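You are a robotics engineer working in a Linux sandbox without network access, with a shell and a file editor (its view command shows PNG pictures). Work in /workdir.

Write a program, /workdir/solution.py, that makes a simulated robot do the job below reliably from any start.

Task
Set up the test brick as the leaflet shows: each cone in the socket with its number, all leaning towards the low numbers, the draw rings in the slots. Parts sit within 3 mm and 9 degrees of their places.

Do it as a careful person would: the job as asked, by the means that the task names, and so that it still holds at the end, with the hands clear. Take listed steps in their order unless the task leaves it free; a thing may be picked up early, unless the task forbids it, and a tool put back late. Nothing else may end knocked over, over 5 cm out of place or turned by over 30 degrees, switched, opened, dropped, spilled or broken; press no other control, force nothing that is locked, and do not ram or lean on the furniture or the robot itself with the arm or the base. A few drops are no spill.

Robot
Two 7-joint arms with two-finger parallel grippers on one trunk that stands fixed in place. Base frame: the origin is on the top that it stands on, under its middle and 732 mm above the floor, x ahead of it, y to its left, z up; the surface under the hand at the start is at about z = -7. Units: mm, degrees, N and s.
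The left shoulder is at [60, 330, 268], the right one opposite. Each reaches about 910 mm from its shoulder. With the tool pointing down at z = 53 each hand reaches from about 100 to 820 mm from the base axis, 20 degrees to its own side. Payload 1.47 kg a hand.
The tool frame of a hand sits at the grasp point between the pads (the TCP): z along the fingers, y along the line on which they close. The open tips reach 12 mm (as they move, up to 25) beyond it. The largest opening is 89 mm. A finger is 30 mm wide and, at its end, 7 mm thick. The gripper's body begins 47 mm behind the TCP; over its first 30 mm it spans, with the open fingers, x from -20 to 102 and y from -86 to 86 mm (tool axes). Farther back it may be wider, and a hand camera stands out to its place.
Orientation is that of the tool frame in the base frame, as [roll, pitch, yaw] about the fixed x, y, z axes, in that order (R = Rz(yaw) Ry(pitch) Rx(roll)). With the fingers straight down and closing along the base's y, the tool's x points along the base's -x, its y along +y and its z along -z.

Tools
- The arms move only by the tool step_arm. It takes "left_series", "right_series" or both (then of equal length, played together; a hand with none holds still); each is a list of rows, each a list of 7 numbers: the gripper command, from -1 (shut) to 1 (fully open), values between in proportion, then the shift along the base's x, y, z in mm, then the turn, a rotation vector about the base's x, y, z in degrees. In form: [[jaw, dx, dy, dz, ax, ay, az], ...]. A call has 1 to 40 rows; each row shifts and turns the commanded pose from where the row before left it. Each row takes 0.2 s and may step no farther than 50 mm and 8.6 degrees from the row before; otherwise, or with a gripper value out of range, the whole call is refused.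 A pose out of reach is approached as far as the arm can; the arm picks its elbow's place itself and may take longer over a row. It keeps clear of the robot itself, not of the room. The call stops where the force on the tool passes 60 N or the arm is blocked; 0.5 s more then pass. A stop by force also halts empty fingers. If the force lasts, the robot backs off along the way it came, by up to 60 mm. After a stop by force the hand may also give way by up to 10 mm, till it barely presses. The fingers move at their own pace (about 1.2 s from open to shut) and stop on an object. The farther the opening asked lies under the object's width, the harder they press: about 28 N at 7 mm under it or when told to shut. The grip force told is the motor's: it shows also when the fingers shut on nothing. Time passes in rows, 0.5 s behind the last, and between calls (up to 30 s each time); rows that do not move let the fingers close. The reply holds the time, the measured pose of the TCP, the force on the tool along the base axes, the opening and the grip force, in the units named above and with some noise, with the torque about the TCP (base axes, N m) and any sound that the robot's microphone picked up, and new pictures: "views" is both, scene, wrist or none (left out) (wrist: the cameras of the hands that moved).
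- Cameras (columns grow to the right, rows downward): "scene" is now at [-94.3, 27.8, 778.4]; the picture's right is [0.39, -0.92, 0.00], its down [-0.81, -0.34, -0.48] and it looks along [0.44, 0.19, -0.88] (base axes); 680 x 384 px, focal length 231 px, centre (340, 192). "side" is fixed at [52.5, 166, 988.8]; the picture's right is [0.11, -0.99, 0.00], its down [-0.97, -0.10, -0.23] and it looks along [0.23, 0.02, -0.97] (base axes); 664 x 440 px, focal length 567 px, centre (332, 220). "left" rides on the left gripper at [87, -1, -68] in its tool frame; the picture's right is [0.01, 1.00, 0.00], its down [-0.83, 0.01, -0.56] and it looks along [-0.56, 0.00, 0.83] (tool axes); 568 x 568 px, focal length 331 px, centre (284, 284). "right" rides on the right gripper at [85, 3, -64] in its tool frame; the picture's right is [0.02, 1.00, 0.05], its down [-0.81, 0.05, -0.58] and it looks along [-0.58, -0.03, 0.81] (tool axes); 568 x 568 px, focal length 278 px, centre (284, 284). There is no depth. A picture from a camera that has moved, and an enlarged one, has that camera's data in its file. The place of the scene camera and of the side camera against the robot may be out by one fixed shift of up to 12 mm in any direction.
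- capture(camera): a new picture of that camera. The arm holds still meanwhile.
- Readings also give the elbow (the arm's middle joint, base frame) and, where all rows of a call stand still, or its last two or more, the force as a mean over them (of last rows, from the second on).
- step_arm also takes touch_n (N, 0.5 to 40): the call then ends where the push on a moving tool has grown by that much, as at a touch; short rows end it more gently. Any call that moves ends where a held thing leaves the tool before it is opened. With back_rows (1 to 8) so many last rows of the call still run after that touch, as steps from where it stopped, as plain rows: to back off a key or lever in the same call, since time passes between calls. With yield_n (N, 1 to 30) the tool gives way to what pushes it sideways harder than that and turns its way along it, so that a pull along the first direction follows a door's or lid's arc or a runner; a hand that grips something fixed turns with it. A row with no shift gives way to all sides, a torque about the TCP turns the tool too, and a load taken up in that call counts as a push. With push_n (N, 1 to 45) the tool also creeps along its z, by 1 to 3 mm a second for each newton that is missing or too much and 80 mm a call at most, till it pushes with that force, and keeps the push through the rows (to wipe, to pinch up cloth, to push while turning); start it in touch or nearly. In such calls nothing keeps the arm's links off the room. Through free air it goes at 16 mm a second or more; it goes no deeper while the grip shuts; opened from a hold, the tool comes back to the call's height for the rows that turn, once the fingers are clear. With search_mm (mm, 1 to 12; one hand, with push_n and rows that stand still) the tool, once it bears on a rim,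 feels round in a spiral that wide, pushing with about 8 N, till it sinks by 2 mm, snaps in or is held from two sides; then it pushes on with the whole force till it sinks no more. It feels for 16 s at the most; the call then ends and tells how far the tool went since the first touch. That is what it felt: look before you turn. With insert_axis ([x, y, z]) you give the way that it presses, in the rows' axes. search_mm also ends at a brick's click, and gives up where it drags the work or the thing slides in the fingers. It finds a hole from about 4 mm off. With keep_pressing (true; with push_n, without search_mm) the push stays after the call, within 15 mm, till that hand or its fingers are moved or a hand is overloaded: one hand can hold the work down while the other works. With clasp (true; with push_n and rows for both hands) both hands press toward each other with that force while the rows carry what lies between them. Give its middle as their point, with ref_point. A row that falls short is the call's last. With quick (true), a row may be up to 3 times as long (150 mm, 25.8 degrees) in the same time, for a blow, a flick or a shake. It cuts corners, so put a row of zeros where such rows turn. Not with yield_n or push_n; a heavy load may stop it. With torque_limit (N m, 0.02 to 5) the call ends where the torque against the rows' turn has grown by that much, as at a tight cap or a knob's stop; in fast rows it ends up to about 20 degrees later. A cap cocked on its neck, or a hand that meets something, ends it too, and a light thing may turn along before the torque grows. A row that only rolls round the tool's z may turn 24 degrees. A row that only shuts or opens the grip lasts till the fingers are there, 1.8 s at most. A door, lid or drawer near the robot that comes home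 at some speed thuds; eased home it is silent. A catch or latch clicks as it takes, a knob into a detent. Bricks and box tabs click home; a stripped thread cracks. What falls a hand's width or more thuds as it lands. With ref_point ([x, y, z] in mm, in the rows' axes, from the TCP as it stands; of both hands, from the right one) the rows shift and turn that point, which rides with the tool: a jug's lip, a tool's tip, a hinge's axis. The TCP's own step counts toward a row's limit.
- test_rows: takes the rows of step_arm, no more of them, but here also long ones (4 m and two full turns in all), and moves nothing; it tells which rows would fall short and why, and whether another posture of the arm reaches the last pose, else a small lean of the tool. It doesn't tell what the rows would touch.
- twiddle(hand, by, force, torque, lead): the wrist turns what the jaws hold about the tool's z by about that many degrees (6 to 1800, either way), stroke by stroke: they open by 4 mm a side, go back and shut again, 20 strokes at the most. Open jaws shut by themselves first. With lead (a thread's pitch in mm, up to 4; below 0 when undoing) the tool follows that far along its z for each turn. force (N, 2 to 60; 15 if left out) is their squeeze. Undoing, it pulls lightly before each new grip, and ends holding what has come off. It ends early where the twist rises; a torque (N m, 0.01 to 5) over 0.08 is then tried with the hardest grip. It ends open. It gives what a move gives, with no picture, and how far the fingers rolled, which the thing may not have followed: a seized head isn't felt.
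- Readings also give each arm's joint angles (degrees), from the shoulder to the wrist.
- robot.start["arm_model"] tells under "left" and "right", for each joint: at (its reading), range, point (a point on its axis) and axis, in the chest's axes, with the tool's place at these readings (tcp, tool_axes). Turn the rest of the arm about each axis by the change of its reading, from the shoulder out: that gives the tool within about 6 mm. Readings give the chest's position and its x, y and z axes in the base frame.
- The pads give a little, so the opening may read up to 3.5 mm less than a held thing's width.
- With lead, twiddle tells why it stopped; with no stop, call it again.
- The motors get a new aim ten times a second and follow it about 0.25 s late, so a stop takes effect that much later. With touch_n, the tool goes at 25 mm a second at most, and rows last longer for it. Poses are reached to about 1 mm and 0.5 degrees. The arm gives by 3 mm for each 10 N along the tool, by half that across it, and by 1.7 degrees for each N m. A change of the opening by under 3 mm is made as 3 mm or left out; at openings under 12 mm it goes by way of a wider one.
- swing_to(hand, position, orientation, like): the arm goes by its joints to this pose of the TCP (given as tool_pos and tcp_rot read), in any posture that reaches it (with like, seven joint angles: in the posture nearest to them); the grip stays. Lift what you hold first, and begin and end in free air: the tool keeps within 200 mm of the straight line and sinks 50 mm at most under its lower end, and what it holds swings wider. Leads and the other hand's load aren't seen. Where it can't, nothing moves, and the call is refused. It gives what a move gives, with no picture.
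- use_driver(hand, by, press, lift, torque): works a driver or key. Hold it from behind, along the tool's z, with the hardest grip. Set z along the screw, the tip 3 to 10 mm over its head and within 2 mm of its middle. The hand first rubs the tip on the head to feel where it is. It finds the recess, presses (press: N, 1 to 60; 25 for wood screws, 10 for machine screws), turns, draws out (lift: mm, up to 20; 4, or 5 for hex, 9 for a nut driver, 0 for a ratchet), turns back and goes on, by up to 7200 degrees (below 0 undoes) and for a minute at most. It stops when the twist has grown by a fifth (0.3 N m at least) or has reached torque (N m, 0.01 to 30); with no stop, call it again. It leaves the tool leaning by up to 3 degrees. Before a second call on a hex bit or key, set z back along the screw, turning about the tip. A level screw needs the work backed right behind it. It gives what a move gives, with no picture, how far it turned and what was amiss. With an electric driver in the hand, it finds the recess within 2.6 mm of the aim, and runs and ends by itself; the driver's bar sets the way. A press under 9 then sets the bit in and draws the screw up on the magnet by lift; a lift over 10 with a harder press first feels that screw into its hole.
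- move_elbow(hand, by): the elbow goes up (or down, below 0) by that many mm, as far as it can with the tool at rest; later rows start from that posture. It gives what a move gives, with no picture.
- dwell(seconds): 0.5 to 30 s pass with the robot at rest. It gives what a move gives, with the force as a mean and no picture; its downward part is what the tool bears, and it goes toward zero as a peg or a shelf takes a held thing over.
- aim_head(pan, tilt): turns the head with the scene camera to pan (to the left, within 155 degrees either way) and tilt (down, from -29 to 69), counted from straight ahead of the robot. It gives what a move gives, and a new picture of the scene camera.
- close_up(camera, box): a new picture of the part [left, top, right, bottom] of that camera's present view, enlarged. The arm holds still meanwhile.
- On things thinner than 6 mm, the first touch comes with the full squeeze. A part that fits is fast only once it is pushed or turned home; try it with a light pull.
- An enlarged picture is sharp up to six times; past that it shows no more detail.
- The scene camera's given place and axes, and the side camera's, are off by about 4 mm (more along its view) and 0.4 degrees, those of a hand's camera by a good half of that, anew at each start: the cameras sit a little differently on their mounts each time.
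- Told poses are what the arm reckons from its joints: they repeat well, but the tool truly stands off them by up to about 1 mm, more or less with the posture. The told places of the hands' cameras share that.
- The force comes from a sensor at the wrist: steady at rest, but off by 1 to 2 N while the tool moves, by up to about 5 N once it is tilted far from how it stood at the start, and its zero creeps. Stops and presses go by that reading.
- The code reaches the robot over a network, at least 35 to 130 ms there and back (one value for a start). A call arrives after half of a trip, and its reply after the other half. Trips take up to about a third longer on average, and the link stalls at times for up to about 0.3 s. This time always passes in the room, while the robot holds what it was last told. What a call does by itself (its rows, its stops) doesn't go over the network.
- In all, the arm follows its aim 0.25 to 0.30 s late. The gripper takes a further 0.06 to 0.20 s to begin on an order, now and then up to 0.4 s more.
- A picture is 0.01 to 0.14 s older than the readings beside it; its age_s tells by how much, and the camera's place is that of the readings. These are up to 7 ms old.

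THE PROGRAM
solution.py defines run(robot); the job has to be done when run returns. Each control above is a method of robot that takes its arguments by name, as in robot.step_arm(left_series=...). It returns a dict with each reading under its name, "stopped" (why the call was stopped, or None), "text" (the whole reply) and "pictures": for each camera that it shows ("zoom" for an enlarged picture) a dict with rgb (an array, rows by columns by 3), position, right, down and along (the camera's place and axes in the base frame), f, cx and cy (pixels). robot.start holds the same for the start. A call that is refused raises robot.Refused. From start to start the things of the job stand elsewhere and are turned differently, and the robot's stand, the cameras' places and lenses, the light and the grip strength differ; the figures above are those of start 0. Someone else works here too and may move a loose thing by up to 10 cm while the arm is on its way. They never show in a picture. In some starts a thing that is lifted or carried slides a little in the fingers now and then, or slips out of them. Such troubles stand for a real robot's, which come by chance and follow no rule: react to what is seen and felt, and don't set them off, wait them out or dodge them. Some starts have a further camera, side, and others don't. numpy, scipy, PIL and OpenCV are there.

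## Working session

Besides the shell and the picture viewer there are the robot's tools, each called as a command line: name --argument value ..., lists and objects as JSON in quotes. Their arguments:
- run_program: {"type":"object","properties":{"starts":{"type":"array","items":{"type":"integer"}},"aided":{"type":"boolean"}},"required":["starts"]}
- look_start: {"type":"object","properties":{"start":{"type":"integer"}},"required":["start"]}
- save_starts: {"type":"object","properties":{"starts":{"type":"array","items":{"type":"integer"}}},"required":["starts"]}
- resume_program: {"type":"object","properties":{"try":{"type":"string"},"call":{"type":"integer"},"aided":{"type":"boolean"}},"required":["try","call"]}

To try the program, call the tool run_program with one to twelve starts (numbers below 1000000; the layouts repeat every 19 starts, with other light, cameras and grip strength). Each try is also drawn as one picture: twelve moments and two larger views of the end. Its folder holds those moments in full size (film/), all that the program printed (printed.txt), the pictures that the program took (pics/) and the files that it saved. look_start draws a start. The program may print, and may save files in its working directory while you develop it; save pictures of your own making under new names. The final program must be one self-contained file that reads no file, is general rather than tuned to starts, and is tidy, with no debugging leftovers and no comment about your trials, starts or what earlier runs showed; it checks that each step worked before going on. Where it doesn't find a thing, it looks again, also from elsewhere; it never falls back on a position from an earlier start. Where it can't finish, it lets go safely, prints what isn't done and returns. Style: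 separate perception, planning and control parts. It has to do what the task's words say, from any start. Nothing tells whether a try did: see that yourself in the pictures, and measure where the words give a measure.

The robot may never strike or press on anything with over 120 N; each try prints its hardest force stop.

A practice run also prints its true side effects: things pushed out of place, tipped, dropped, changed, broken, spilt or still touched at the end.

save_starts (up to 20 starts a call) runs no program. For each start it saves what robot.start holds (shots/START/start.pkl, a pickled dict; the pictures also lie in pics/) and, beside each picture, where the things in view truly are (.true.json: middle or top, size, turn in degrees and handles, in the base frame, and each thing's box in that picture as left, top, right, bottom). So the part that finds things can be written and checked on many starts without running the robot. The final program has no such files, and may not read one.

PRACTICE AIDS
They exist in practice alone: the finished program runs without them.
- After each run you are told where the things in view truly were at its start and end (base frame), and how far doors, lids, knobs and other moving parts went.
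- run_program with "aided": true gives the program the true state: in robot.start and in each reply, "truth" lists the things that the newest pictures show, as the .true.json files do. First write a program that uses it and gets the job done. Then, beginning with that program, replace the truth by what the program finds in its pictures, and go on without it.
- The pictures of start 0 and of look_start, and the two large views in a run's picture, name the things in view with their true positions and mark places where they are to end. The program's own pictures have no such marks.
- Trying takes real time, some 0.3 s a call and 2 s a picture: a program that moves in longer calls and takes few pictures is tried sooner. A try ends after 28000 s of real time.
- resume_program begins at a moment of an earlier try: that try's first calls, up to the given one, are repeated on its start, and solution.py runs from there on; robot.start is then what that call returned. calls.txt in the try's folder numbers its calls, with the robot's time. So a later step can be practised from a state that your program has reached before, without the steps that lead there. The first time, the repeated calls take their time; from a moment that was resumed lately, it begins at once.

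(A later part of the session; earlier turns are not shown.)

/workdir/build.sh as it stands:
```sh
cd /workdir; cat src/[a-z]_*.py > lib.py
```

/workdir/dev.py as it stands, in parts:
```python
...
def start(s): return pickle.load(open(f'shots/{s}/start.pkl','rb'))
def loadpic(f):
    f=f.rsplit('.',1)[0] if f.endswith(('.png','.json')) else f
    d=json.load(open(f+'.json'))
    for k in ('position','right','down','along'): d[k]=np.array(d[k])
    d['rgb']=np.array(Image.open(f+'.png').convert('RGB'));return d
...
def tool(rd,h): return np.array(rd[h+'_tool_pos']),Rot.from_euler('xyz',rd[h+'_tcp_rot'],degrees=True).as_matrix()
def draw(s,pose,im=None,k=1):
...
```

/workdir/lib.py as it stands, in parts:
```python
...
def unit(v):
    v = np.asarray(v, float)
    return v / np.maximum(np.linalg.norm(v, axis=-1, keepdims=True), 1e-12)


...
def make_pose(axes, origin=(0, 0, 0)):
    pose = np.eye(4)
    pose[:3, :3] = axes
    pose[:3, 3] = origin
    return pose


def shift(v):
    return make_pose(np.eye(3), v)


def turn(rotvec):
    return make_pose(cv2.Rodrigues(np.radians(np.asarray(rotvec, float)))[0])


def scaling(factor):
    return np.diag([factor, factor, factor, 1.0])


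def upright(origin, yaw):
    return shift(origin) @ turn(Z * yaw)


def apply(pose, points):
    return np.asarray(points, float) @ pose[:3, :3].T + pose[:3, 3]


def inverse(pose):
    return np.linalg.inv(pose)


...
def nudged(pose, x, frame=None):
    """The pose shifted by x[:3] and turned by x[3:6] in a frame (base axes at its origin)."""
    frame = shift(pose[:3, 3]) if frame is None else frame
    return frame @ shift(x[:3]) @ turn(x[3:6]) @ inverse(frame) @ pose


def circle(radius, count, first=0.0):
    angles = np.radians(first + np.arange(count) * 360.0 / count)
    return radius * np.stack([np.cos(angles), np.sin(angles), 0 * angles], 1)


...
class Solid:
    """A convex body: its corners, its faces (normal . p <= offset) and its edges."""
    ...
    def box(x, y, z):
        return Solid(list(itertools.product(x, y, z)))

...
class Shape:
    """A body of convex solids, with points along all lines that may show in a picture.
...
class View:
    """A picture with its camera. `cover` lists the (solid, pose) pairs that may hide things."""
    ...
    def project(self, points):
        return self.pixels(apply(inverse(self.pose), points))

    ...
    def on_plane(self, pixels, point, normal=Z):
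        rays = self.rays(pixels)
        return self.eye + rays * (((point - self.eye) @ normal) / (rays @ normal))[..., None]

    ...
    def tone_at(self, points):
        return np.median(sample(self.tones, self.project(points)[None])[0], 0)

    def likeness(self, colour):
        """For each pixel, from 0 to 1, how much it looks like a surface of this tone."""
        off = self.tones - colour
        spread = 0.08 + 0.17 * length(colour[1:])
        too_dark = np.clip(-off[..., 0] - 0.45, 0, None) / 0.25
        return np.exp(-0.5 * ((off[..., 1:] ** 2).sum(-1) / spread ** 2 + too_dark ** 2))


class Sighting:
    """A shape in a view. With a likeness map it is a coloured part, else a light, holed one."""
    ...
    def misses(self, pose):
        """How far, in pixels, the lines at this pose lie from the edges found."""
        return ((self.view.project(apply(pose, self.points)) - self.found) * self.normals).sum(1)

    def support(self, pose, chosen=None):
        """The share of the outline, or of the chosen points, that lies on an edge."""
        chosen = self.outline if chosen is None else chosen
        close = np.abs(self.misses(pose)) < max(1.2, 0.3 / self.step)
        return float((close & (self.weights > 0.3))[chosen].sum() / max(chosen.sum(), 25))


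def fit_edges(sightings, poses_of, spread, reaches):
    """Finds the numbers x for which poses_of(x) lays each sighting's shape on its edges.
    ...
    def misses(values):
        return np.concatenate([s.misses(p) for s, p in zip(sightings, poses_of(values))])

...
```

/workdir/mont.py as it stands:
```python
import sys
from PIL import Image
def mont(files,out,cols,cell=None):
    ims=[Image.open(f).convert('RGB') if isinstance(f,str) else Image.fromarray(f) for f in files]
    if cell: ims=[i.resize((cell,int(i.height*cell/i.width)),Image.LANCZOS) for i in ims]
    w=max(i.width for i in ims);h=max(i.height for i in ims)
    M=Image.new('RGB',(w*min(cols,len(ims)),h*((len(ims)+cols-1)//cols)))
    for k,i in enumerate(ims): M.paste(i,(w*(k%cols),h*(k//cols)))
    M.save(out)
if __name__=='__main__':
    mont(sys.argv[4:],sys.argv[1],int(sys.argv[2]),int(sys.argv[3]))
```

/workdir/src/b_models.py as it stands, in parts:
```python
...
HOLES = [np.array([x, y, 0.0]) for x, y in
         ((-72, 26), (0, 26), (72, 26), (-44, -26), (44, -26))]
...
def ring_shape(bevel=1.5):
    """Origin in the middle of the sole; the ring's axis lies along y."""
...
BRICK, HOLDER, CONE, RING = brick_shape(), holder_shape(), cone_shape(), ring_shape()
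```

run_program --starts '[0]' --aided true

```text
start 0: the program ran to its end; ended at 156 s after 106 calls; force stops 0; side effects: none; picture: runs/004_start0/film.png
truly, at the start (base frame, mm): firing cone middle [342.0, 445.0, 38.0], turned 35.0 degrees; firing cone middle [401.0, 444.0, 38.0], turned 9.0 degrees; firing cone middle [322.0, 315.0, 38.0], turned 41.0 degrees; firing cone middle [294.0, 371.0, 38.0], turned -14.0 degrees; firing cone middle [359.0, 380.0, 38.0], turned -120.0 degrees; draw ring middle [411.0, 247.0, 21.0], turned -5.0 degrees; draw ring middle [192.0, -4.0, 21.0], turned 97.0 degrees; draw ring middle [353.0, 32.0, 21.0], turned -73.0 degrees; leaflet middle [564.0, 125.0, 122.0], turned -92.0 degrees; cone holder middle [338.0, 395.0, 2.0], turned -123.0 degrees; test brick middle [256.0, 150.0, 9.0], turned -100.0 degrees
truly, at the end (base frame, mm): firing cone middle [341.0, 444.0, 38.0], turned 35.0 degrees; firing cone middle [401.0, 444.0, 38.0], turned 9.0 degrees; firing cone middle [307.0, 295.0, 18.0], turned 57.0 degrees; firing cone middle [294.0, 371.0, 38.0], turned -14.0 degrees; firing cone middle [360.0, 381.0, 38.0], turned -120.0 degrees; draw ring middle [411.0, 246.0, 21.0], turned -5.0 degrees; draw ring middle [192.0, -4.0, 21.0], turned 97.0 degrees; draw ring middle [353.0, 32.0, 21.0], turned -73.0 degrees; leaflet middle [564.0, 125.0, 122.0], turned -92.0 degrees; cone holder middle [338.0, 394.0, 2.0], turned -123.0 degrees; test brick middle [256.0, 150.0, 9.0], turned -100.0 degrees
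7, 26.9] err [-1.2  0.3 -0.3] F [0.3, 0.0, -0.1] op 11.2 27.9 {}
left [367.2 393.9  78.9] [172.4, 24.7, 26.9] err [-0.3  1.4 -0.3] F [0.2, 0.1, 0.1] op 11.2 27.9 {}
STOP stopped in row 12 (left hand): the force on the tool changed by as much as was asked; the commanded pose now lies on the row's line, as far along as the tool got
left [366.8 393.6  58.8] [172.4, 24.7, 26.9] err [-0.7  1.1  2.6] F [0.3, 0.3, 0.6] op 11.2 27.8 {}
left [366.8 393.6  58.7] [172.4, 24.7, 26.9] err [ 0.   0.  -0.1] F [0.3, -0.1, 0.3] op 32.0 0.0 {}
left [367.8 392.5 169.1] [171.9, 24.8, 26.7] err [ 0.3  0.  -0.1] F [0.2, 0.1, 0.1] op 32.0 0.1 {}
left [411.2 245.9 152.4] [179.9, 0.2, 175.0] err [ 0.2 -1.1 -0.6] F [0.1, 0.5, 0.2] op 32.0 0.1 {}
left [411.2 246.   42.5] [179.8, 0.2, 175.0] err [ 0.2 -1.  -0.5] F [0.1, 0.1, 0.3] op 32.0 0.0 {}
left [410.9 245.7  42.4] [179.9, 0.2, 175.0] err [-0.1 -1.3 -0.6] F [0.0, 0.1, 0.1] op 14.8 27.6 {}
left [410.9 245.8  71.2] [179.9, 0.2, 175.0] err [-0.1 -1.2 -1.8] F [-0.1, -0.1, -0.5] op 14.8 27.5 {}
left [410.7 245.3 172.4] [179.9, 0.3, 174.9] err [-0.3 -1.7 -0.6] F [0.0, 0.1, -0.5] op 14.8 27.6 {}
left [301.1 168.7 197.9] [-180.0, 0.1, 0.1] err [ 1.1 -1.3 -2.1] F [0.1, 0.2, -0.4] op 14.8 27.7 {}
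   truth [([301.0, 169.0, 176.0], -180.0, 0)] want [300. 170. 187.] -180.0
left [301.6 168.6 197.6] [-180.0, 0.1, 44.9] err [ 1.6 -1.4 -2.4] F [0.1, 0.1, -0.3] op 14.8 27.4 {}
   truth [([302.0, 169.0, 176.0], -135.0, 0)] want [300. 170. 187.] -135.0
left [300.9 168.4 197.9] [-180.0, 0.1, 90.0] err [ 0.9 -1.6 -2.1] F [0.1, 0.1, -0.5] op 14.8 27.9 {}
   truth [([301.0, 169.0, 176.0], -90.0, 0)] want [300. 170. 187.] -90.0
left [301.1 168.6 198.2] [-180.0, 0.0, 134.8] err [ 1.1 -1.4 -1.8] F [0.0, 0.0, -0.6] op 14.8 28.2 {}
   truth [([301.0, 169.0, 176.0], -45.0, 0)] want [300. 170. 187.] -45.0
left [412.5 245.8 170.7] [-179.7, 0.0, 175.1] err [ 1.5 -1.2 -2.3] F [-0.3, -0.3, -0.3] op 14.8 27.6 {}
left [412.  245.8  61.2] [180.0, 0.3, 175.0] err [ 1.  -1.2 -1.8] F [0.0, 0.4, -0.5] op 14.8 28.2 {}
STOP stopped in row 12 (left hand): the force on the tool changed by as much as was asked; the commanded pose now lies on the row's line, as far along as the tool got
left [411.8 245.7  42.3] [180.0, 0.3, 175.0] err [ 0.8 -1.3  2.3] F [-0.2, 0.3, 0.5] op 14.8 27.8 {}
left [411.8 245.7  42.3] [180.0, 0.3, 175.0] err [0. 0. 0.] F [-0.1, 0.3, 0.1] op 32.4 0.0 {}
left [411.3 246.1 153.4] [179.8, 0.1, 175.0] err [ 0.3 -0.9  0.4] F [0.3, 0.0, -0.3] op 32.4 0.1 {}
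```

```bash
cd /workdir; R=$(ls -d runs/*|tail -1); grep -n -E "STOP|truth|op 1?[0-9]\.[0-9] " $R/printed.txt | awk '/STOP|truth/{print;p=1;next} p{print;p=0}' | cut -c1-200; grep -A3 -B1 "^t:" $R/printed.txt;  python3 -c "
from dev import *
L=pickle.load(open('$R/log.pkl','rb'))
print([(i,p['tag']) for i,p in enumerate(L)])
mont([p['rgb'] for p in L],'v/m.png',8,250)
"
```

```text
11:   truth [([300.0, 169.0, 188.0], -90.0, 1)] want [300. 170. 187.] -89.99999999999999
12:left [295.  174.1 213.7] [170.6, 0.2, 45.3] err [-0.5 -0.4 -0.1] F [0.1, -0.1, 0.0] op 10.4 28.2 {}
13:   truth [([300.0, 170.0, 188.0], -45.0, 1)] want [300. 170. 187.] -44.99999999999998
14:left [292.7 168.9 213.8] [170.6, 0.1, 90.2] err [-0.9 -1.1 -0. ] F [0.0, 0.1, -0.2] op 10.4 27.3 {}
15:   truth [([299.0, 169.0, 188.0], 0.0, 1)] want [300. 170. 187.] 1.4210854715202004e-14
16:left [294.6 164.  213.8] [170.5, 0.2, 134.9] err [-0.9 -1.5 -0. ] F [0.0, 0.0, 0.0] op 10.4 27.6 {}
17:   truth [([299.0, 169.0, 187.0], 45.0, 1)] want [300. 170. 187.] 45.000000000000014
18:left [336.2 441.  195. ] [170.7, -0.1, 125.0] err [-0.6 -0.3  0.2] F [0.2, 0.0, -0.1] op 10.4 27.8 {}
20:STOP stopped in row 12 (left hand): the force on the tool changed by as much as was asked; the commanded pose now lies on the row's line, as far along as the tool got
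21:left [336.  440.3  64.3] [170.7, -0.1, 125.0] err [-0.8 -1.   2.5] F [-0.1, 0.0, 0.7] op 10.4 27.5 {}
52:   truth [([300.0, 170.0, 186.0], 0.0, 0)] want [300. 170. 187.] 2.842170943040401e-14
53:left [396.6 444.1 195.5] [175.3, -0.1, 99.2] err [0.  0.8 0. ] F [0.0, -0.1, 0.1] op 10.0 28.1 {}
55:STOP stopped in row 12 (left hand): the force on the tool changed by as much as was asked; the commanded pose now lies on the row's line, as far along as the tool got
56:left [396.5 443.5  65.6] [175.3, -0.1, 99.1] err [-0.1  0.2  3.1] F [0.0, 0.1, 0.5] op 10.0 28.4 {}
65:   truth [([300.0, 171.0, 187.0], 60.0, 0)] want [300. 170. 187.] 60.00000000000002
66:left [315.4 314.5 187.1] [172.7, 0.1, 71.0] err [ 0.5 -0.4  0.5] F [0.2, 0.1, -0.1] op 11.6 27.9 {}
68:STOP stopped in row 8 (left hand): the force on the tool changed by as much as was asked; the commanded pose now lies on the row's line, as far along as the tool got
69:left [315.9 314.1  66.3] [172.7, 0.1, 71.0] err [ 1.  -0.8 12.7] F [0.0, 0.0, 0.0] op 11.6 28.1 {}
78:   truth [([299.0, 170.0, 187.0], -4.0, 0)] want [300. 170. 187.] -3.343285332589631
79:left [286.5 358.7 186. ] [174.1, -34.9, 79.2] err [-0.9  0.8  0.1] F [0.1, 0.0, 0.0] op 11.2 28.0 {}
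81:STOP stopped in row 12 (left hand): the force on the tool changed by as much as was asked; the commanded pose now lies on the row's line, as far along as the tool got
82:left [287.5 358.5  56.1] [174.0, -34.9, 79.2] err [0.1 0.6 3.2] F [0.4, -0.1, 0.5] op 11.2 28.1 {}
91:   truth [([299.0, 171.0, 188.0], -55.0, 2)] want [300. 170. 187.] -56.67467086976245
92:left [366.3 392.8 188.9] [172.4, 24.7, 26.9] err [-1.2  0.3 -0.3] F [0.3, 0.0, -0.1] op 11.2 27.9 {}
94:STOP stopped in row 12 (left hand): the force on the tool changed by as much as was asked; the commanded pose now lies on the row's line, as far along as the tool got
95:left [366.8 393.6  58.8] [172.4, 24.7, 26.9] err [-0.7  1.1  2.6] F [0.3, 0.3, 0.6] op 11.2 27.8 {}
104:   truth [([301.0, 169.0, 176.0], -180.0, 0)] want [300. 170. 187.] -180.0
105:left [301.6 168.6 197.6] [-180.0, 0.1, 44.9] err [ 1.6 -1.4 -2.4] F [0.1, 0.1, -0.3] op 14.8 27.4 {}
106:   truth [([302.0, 169.0, 176.0], -135.0, 0)] want [300. 170. 187.] -135.0
107:left [300.9 168.4 197.9] [-180.0, 0.1, 90.0] err [ 0.9 -1.6 -2.1] F [0.1, 0.1, -0.5] op 14.8 27.9 {}
108:   truth [([301.0, 169.0, 176.0], -90.0, 0)] want [300. 170. 187.] -90.0
109:left [301.1 168.6 198.2] [-180.0, 0.0, 134.8] err [ 1.1 -1.4 -1.8] F [0.0, 0.0, -0.6] op 14.8 28.2 {}
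110:   truth [([301.0, 169.0, 176.0], -45.0, 0)] want [300. 170. 187.] -45.0
111:left [412.5 245.8 170.7] [-179.7, 0.0, 175.1] err [ 1.5 -1.2 -2.3] F [-0.3, -0.3, -0.3] op 14.8 27.6 {}
113:STOP stopped in row 12 (left hand): the force on the tool changed by as much as was asked; the commanded pose now lies on the row's line, as far along as the tool got
114:left [411.8 245.7  42.3] [180.0, 0.3, 175.0] err [ 0.8 -1.3  2.3] F [-0.2, 0.3, 0.5] op 14.8 27.8 {}
left [336.  440.3  64.3] [170.7, -0.1, 125.0] err [-0.8 -1.   2.5] F [-0.1, 0.0, 0.7] op 10.4 27.5 {}
t: 34.3
left_tool_pos: [336.0, 440.3, 64.3]
left_tcp_rot: [170.7, -0.1, 125.0]
left_ft_force: [-0.1, 0.0, 0.7]
[(0, 'pre0'), (1, 'shut0'), (2, 'side0'), (3, 'side0'), (4, 'side0'), (5, 'side0'), (6, 'own0'), (7, 'pre1'), (8, 'shut1'), (9, 'side1'), (10, 'own1'), (11, 'pre2'), (12, 'shut2'), (13, 'side2'), (14, 'own2'), (15, 'pre3'), (16, 'shut3'), (17, 'side3'), (18, 'own3'), (19, 'pre4'), (20, 'shut4'), (21, 'side4'), (22, 'own4'), (23, 'pre5'), (24, 'shut5'), (25, 'side5'), (26, 'side5'), (27, 'side5'), (28, 'side5'), (29, 'own5')]
```

View /workdir/v/m.png

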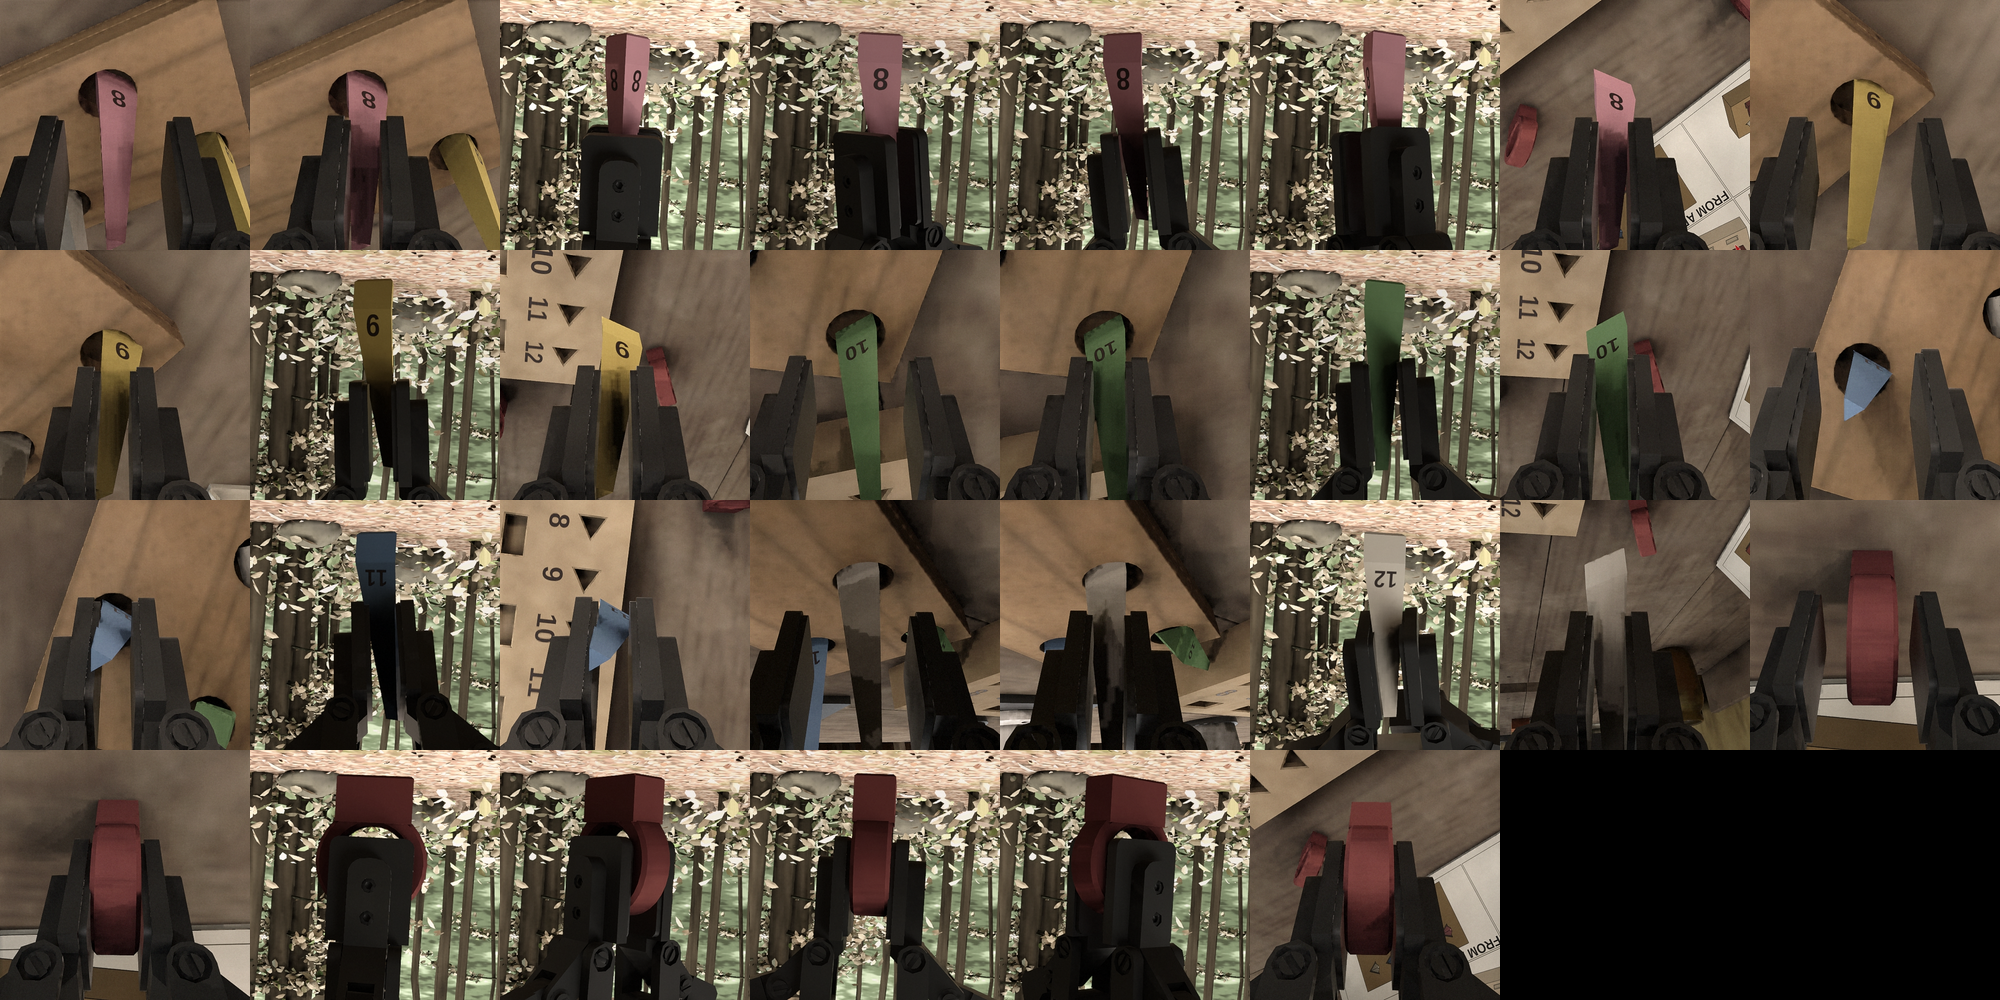

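```bash
cd /workdir; sed -n 22,45p runs/004_start0/printed.txt | cut -c1-200 | grep -v "^right\|^chest"; cat >> src/b_models.py <<'EOF'

HANDS = ("left", "right")
FULL_OPENING = 88.8
PAD_WIDTH, PAD_THICKNESS, PAD_LENGTH = 32.0, 7.0, 41.0
FINGER = [
    Solid.box((-PAD_WIDTH / 2, PAD_WIDTH / 2), (0, PAD_THICKNESS), (-PAD_LENGTH, 0)),
    Solid.box((-9, 9), (PAD_THICKNESS, 14.5), (-45, -8)),
    Solid([(x, y, z) for x in (-14, 14) for y, z in
           ((1, -41), (16, -41), (52, -66), (48, -84), (4, -84))]),
]
PALM = [
    Solid([(x, y, z) for y in (-53, 53) for x, z in
           ((-21, -47), (31, -47), (-38, -130), (38, -130), (-38, -165), (38, -165))]),
    Solid.box((-59, -30), (-17, 17), (-124, -80)),
    Solid([(x, y, z) for y in (-18, 18) for x, z in
           ((76, -78), (98, -60), (113, -86), (92, -104), (36, -130), (36, -114))]),
]


def tip_reach(opening):
    """How far the fingertips stand beyond the TCP; they swing on 55 mm links."""
    return float(np.sqrt(55.0 ** 2 - (opening / 2 - 9.0) ** 2) - 30.0)


def finger_poses(opening):
    return [turn(Z * side) @ shift([0, opening / 2, tip_reach(opening)]) for side in (0, 180)]


def gripper_solids(tool, opening):
    fingers = [(solid, tool @ pose) for pose in finger_poses(opening) for solid in FINGER]
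    return fingers + [(solid, tool) for solid in PALM]
EOF
sh build.sh; cat > t4.py <<'EOF'
from dev import *
import lib
from lib import *
from scipy.optimize import least_squares
L3=pickle.load(open('runs/003_start0/log.pkl','rb'));L=pickle.load(open('runs/004_start0/log.pkl','rb'))
C,sc,b=pickle.load(open('cal0.pkl','rb'))
def mkcone(q):
    r0,h1,r1,H,lean,rt,slope,dx=q
    tip=circle(rt,3)+[-lean,0,H];tip[:,2]+=slope*(tip[:,0]+lean)
    return circle(r0,3),circle(r1,3)+[dx,0,h1],tip
def shape(q):
    a,b,c=mkcone(q);return Shape([Solid(np.vstack([a,b])),Solid(np.vstack([b,c]))],spacing=.5)
items=[]
for p in L[:23]:
    if p['tag'][:-1] in('side','own'):
        P,R=tool(p['read'],'left');T=make_pose(R,P)
        v=View(p,C if p['cam']=='left' else np.eye(4),gripper_solids(T,p['read']['left_opening'])[:7])
        Q=T@p['H'];items.append([v,Q,v.likeness(v.tone_at(apply(Q,[[0,0,8],[0,0,10],[0,0,12],[-2,0,28]]))),p['tag']])
T0=[t for t in L3[0]['truth'] if t['name']=='firing cone']
for i,t in enumerate(T0):
    c=np.array(t['centre']);P=upright([c[0],c[1],b[2,3]-24],t['yaw'])
    for k in range(4):
        v=View(L3[k*6+1+i],C);items.append([v,P,v.likeness(v.tone_at(apply(P,[[0,0,20],[0,0,30],[0,0,25]]))),'h'])
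q=np.array([10.4,10,10.4,74,9,3.2,0.1,0])
for it in range(3):
    sh=shape(q);S=[]
    for I in items:
        s=Sighting(I[0],sh,I[2]);f=lambda x:[nudged(I[1],x)@scaling(sc)]
        x,e=fit_edges([s],f,[3,3,3,.3,.3,3] if I[3]=='h' else [3,3,3,2,2,3],[4,3,2,1,.6,.5] if it==0 else [1,.6,.5]);I[1]=nudged(I[1],x);S.append(s)
    print(np.array([s.support(I[1]@scaling(sc)) for s,I in zip(S,items)]))
    if it==2: break
    def segs(q):
        a,b,c=mkcone(q)
        return np.array([(a[i],b[i]) for i in range(3)]+[(b[i],c[i]) for i in range(3)]+[(a[i],a[i-1]) for i in range(3)]+[(c[i],c[i-1]) for i in range(3)])
    G=segs(q);asg=[]
    for s in S:
        d=G[:,1]-G[:,0];t=np.clip(((s.points[:,None]-G[:,0])*d).sum(2)/(d*d).sum(1),0,1)
        asg.append(np.linalg.norm(G[:,0]+t[...,None]*d-s.points[:,None],axis=2).argmin(1))
    def res(z):
        G=segs(z[:8]);o=[]
        for k,(s,I,a) in enumerate(zip(S,items,asg)):
            y=z[8+6*k:14+6*k]
            u=s.view.project(apply(nudged(I[1],y)@scaling(sc),G));d=unit(u[:,1]-u[:,0])[a];w=s.found-u[a,0]
            o+=[(d[:,0]*w[:,1]-d[:,1]*w[:,0])*s.weights,y*[.5,.5,.5,1,1,.3]]
        return np.concatenate(o)
    r=least_squares(res,np.r_[q,np.zeros(6*len(S))],loss='soft_l1',f_scale=.5,max_nfev=15);q=r.x[:8];print('q',np.round(q,3).tolist())
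ims=[draw(S[k],items[k][1]@scaling(sc)) for k in (2,4,5)]
for p in (L[25],L[26],L[27],L[29],L3[24]):
    P,R=tool(p['read'],'left');T=make_pose(R,P)
    v=View(p,C if p['cam']=='left' else np.eye(4),gripper_solids(T,p['read']['left_opening'])[:7]);Q=T@p['H'] if 'H' in p else upright([411,247,-5],-5)
    s=Sighting(v,RING,v.likeness(v.tone_at(apply(Q,[[0,0,8]]))));f=lambda x:[nudged(Q,x)@scaling(sc)]
    x,e=fit_edges([s],f,[3,3,3,1,1,3],[4,3,2,1,.6,.5]);print(x,s.support(f(x)[0]));ims.append(draw(s,f(x)[0]))
mont([(255*(i/255.)**.7).astype(np.uint8) for i in ims],'v/m.png',4,500)
EOF
time python3 t4.py
```

```text
t: 34.3
left_tool_pos: [336.0, 440.3, 64.3]
left_tcp_rot: [170.7, -0.1, 125.0]
left_ft_force: [-0.1, 0.0, 0.7]
left_moment: [0.0, -0.01, 0.0]
left_opening: 10.4
left_grasp_force: 27.5
left_joint angles: [-36.0, -19.7, 19.4, 170.8, 10.8, 19.3, 97.9]
left_elbow: [27.8, 285.1, 561.0]
left joints allow a turn about the tool's z of: [330.0, -100.0]
head pan, tilt: [22.9, 61.4]
stopped in row 12 (left hand): the force on the tool changed by as much as was asked; the commanded pose now lies on the row's line, as far along as the tool got
left [335.9 440.2  64.2] [170.7, -0.1, 125.0] err [-0.1 -0.1 -0.1] F [0.0, 0.0, 0.2] op 32.0 0.0 {}
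left [336.3 441.1 174.9] [170.3, 0.0, 125.1] err [-0.5 -0.2  0.1] F [0.0, 0.0, 0.0] op 32.0 0.0 {}
[0.5  0.93 0.57 0.77 0.62 0.67 0.74 0.65 0.54 0.43 0.99 0.68 0.64 0.93 0.97 0.91 0.81 0.92 0.92 0.88 0.94 1.   1.   0.89 0.8  0.98 0.95 0.83 0.83 0.86 0.92 0.91 0.89]
q [10.285, 11.059, 10.378, 74.226, 8.724, 3.207, 0.007, 0.0]
[0.5  0.94 0.62 0.78 0.7  0.73 0.77 0.65 0.56 0.49 0.99 0.68 0.65 0.94 0.97 0.91 0.81 0.93 0.92 0.87 0.95 1.   1.   0.9  0.83 0.98 0.96 0.85 0.84 0.88 0.91 0.91 0.89]
q [10.276, 11.271, 10.374, 74.33, 8.638, 3.21, 0.004, -0.001]
[0.5  0.94 0.63 0.78 0.68 0.72 0.77 0.67 0.57 0.48 0.99 0.69 0.66 0.94 0.97 0.91 0.8  0.93 0.92 0.87 0.95 1.   1.   0.94 0.83 0.98 0.95 0.85 0.83 0.9  0.91 0.91 0.89]
[ 1.39  2.6  -0.06 -0.16  0.05  0.48] 0.8857142857142857
[1.22 2.65 0.04 0.15 0.36 0.07] 0.8979591836734694
[ 0.87  0.32  0.26 -0.11 -0.62 -1.2 ] 0.6601941747572816
[ 0.59 -0.33  1.47 -0.02  0.11 -0.74] 0.7956989247311828
[ 0.29 -0.41 -0.87 -0.87 -0.06 -0.23] 0.8525641025641025
real	0m18.945s
user	0m23.770s
sys	0m0.992s
```

View /workdir/v/m.png

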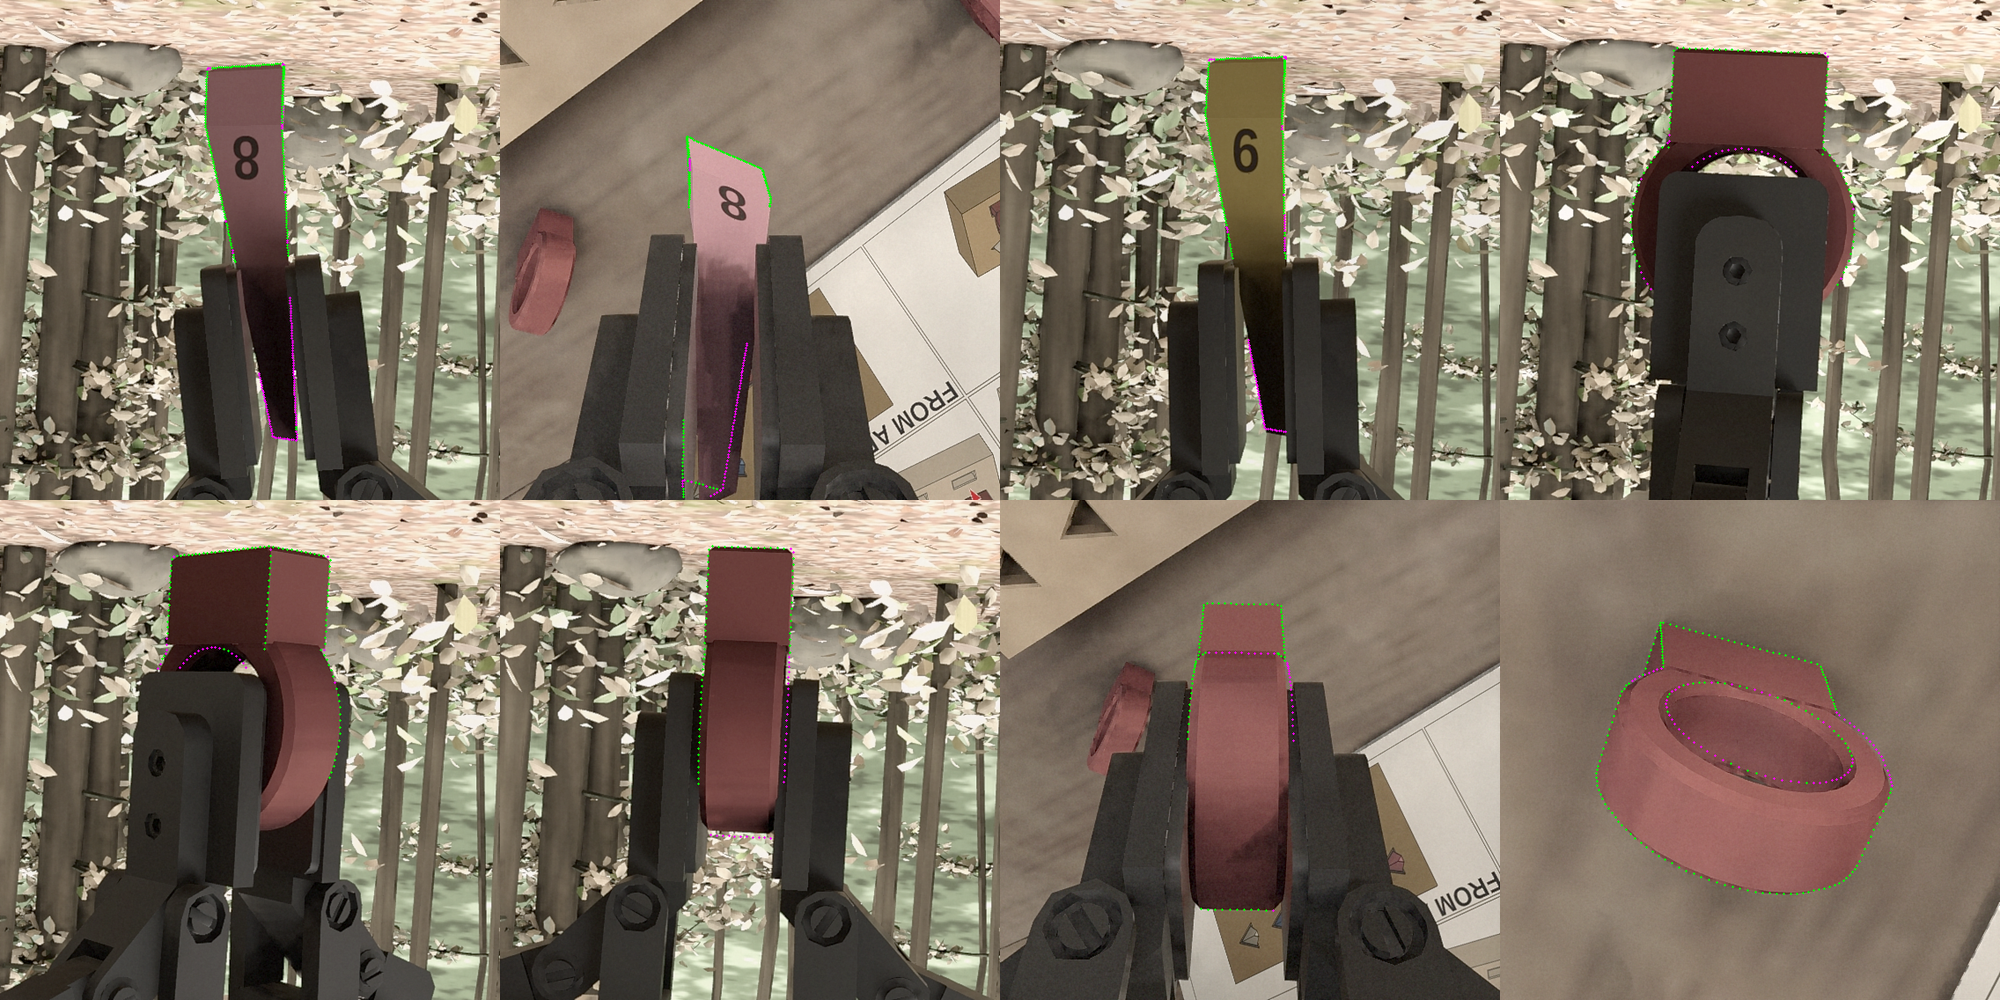

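```bash
cd /workdir; sed -i 's/^CONE_HEIGHT, CONE_FOOT, CONE_LEAN = .*/CONE_HEIGHT, CONE_FOOT, CONE_LEAN = 74.4, 11.8, 8.7/; s/^CONE_RADIUS, CONE_TIP_RADIUS = .*/CONE_RADIUS, CONE_TIP_RADIUS = 10.35, 3.2/' src/b_models.py; sh build.sh; cat > t5.py <<'EOF'
from dev import *
import lib
from lib import *
from scipy.optimize import minimize
L3=pickle.load(open('runs/003_start0/log.pkl','rb'));L=pickle.load(open('runs/004_start0/log.pkl','rb'))
C,sc,b=pickle.load(open('cal0.pkl','rb'))
items=[]
for p in (L[25],L[26],L[28],L[29],L3[24],L3[25],dict(loadpic('runs/002_start0/pics/007_zoom'),cam='left',read=start(0))):
    P,R=tool(p['read'],'left');T=make_pose(R,P)
    v=View(p,C if p['cam']=='left' else np.eye(4),gripper_solids(T,p['read']['left_opening'])[:7]);Q=T@p['H'] if 'H' in p else upright([411,247,-5],-5)
    s=Sighting(v,RING,v.likeness(v.tone_at(apply(Q,[[0,0,10]]))));f=lambda x:[nudged(Q,x)@scaling(sc)]
    x,e=fit_edges([s],f,[3,3,3,1,1,3],[4,3,2,1,.6,.5]);items.append((s,nudged(Q,x)))
def cost(q):
    lib.RING_RADIUS,lib.RING_BORE,lib.RING_WIDTH,lib.RING_AXLE=q[:4];lib.RING_FOOT=q[4:6];sh=ring_shape(q[6]);c=0
    for s,Q in items:
        s.shape=sh;f=lambda x:[nudged(Q,x)@scaling(sc)]
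        x,e=fit_edges([s],f,[.5,.5,.5,1,1,1],[.6,.5]);m=s.misses(f(x)[0]);c+=(s.weights*np.minimum(abs(m),2)).sum()/s.weights.sum()
    return c
q=np.array([21.9,15.5,15.9,33.8,29.85,18.5,1.5]);c=cost(q)
for st in (.4,.2,.1,.1):
    for k in range(7):
        for sg in(1,-1):
            while True:
                q2=q.copy();q2[k]+=sg*st;c2=cost(q2)
                if c2<c:q,c=q2,c2
                else:break
    print(q,c)
for i in (0,6,12,18):
    s=Sighting(View(L3[i],C),HOLDER);Q=upright([338,395,12.5],-123);f=lambda x:[nudged(Q,x)@scaling(sc)]
    x,e=fit_edges([s],f,[3,3,.5,0,0,3],[4,3,2,1,1]);P=f(x)[0]
    w=apply(inverse(P),s.view.on_plane(s.found,P[:3,3]));o=[]
    for h in HOLES:
        k=s.on_rim&(np.linalg.norm(s.points-h,axis=1)<13)&(s.weights>.9);n=unit(s.points[k]-h)[:,:2];r=np.linalg.norm((w[k]-h)[:,:2],axis=1)
        from scipy.optimize import least_squares
        o.append(least_squares(lambda z:n@z[:2]+z[2]-r,[0,0,11.7],loss='cauchy',f_scale=.15).x)
    print(x,s.support(P),np.array(o).ravel(),[np.median(w[(abs(s.points[:,k]-a)<.01)&(s.points[:,2]>-.01),k]).round(1) for k,a in((0,94.5),(0,-94.5),(1,47.75),(1,-47.75))])
ims=[]
for s in range(0,20,4):
    for h in HANDS:
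        a=start(s)['pictures'][h]['rgb'];ims.append((255*(a[270:]/255.)**.6).astype(np.uint8))
ims.append((255*(cv2.resize(L3[6]['rgb'][325:474,:284],None,fx=2,fy=2)/255.)**.5).astype(np.uint8))
ims.append((255*(L[0]['rgb'][240:538]/255.)**.5).astype(np.uint8))
mont(ims,'v/m.png',3)
EOF
time python3 t5.py
```

```text
[21.9  15.1  15.9  34.2  29.85 18.5   1.5 ] 4.735846347482308
[21.9  14.9  16.1  33.8  30.05 18.5   1.9 ] 4.009708530598751
[22.   14.9  16.   33.8  30.05 18.2   2.  ] 3.568642186322296
[22.   14.9  16.1  33.8  30.05 18.2   2.  ] 3.502983971086264
[ 0.22 -0.16  0.21  0.    0.   -0.15] 0.9076923076923077 [-0.09 -0.08 11.75  0.01  0.06 11.79 -0.24 -0.   11.74 -0.03  0.22 11.76 -0.11  0.28 11.78] [np.float64(94.6), np.float64(-94.6), np.float64(47.7), np.float64(-48.5)]
[ 0.34 -0.1  -0.03  0.    0.   -0.12] 0.9257425742574258 [ 0.1   0.09 11.8   0.11  0.06 11.72 -0.14 -0.02 11.66  0.14  0.38 11.8   0.03  0.22 11.72] [np.float64(94.5), np.float64(-94.6), np.float64(47.7), np.float64(-47.8)]
[ 0.52 -0.55  0.08  0.    0.   -0.09] 0.9702970297029703 [ 0.19  0.24 11.85  0.25  0.15 11.78 -0.21 -0.1  11.6   0.43  0.13 11.76  0.08  0.25 11.69] [np.float64(94.4), np.float64(-94.7), np.float64(47.8), np.float64(-47.8)]
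[ 0.14 -0.55  0.05  0.    0.   -0.09] 0.9108910891089109 [ 0.32 -0.28 11.86  0.27 -0.17 11.7  -0.15 -0.07 11.58  0.53  0.08 11.73  0.12  0.04 11.64] [np.float64(94.5), np.float64(-94.5), np.float64(47.9), np.float64(-47.8)]
real	0m6.085s
user	0m5.933s
sys	0m0.261s
```

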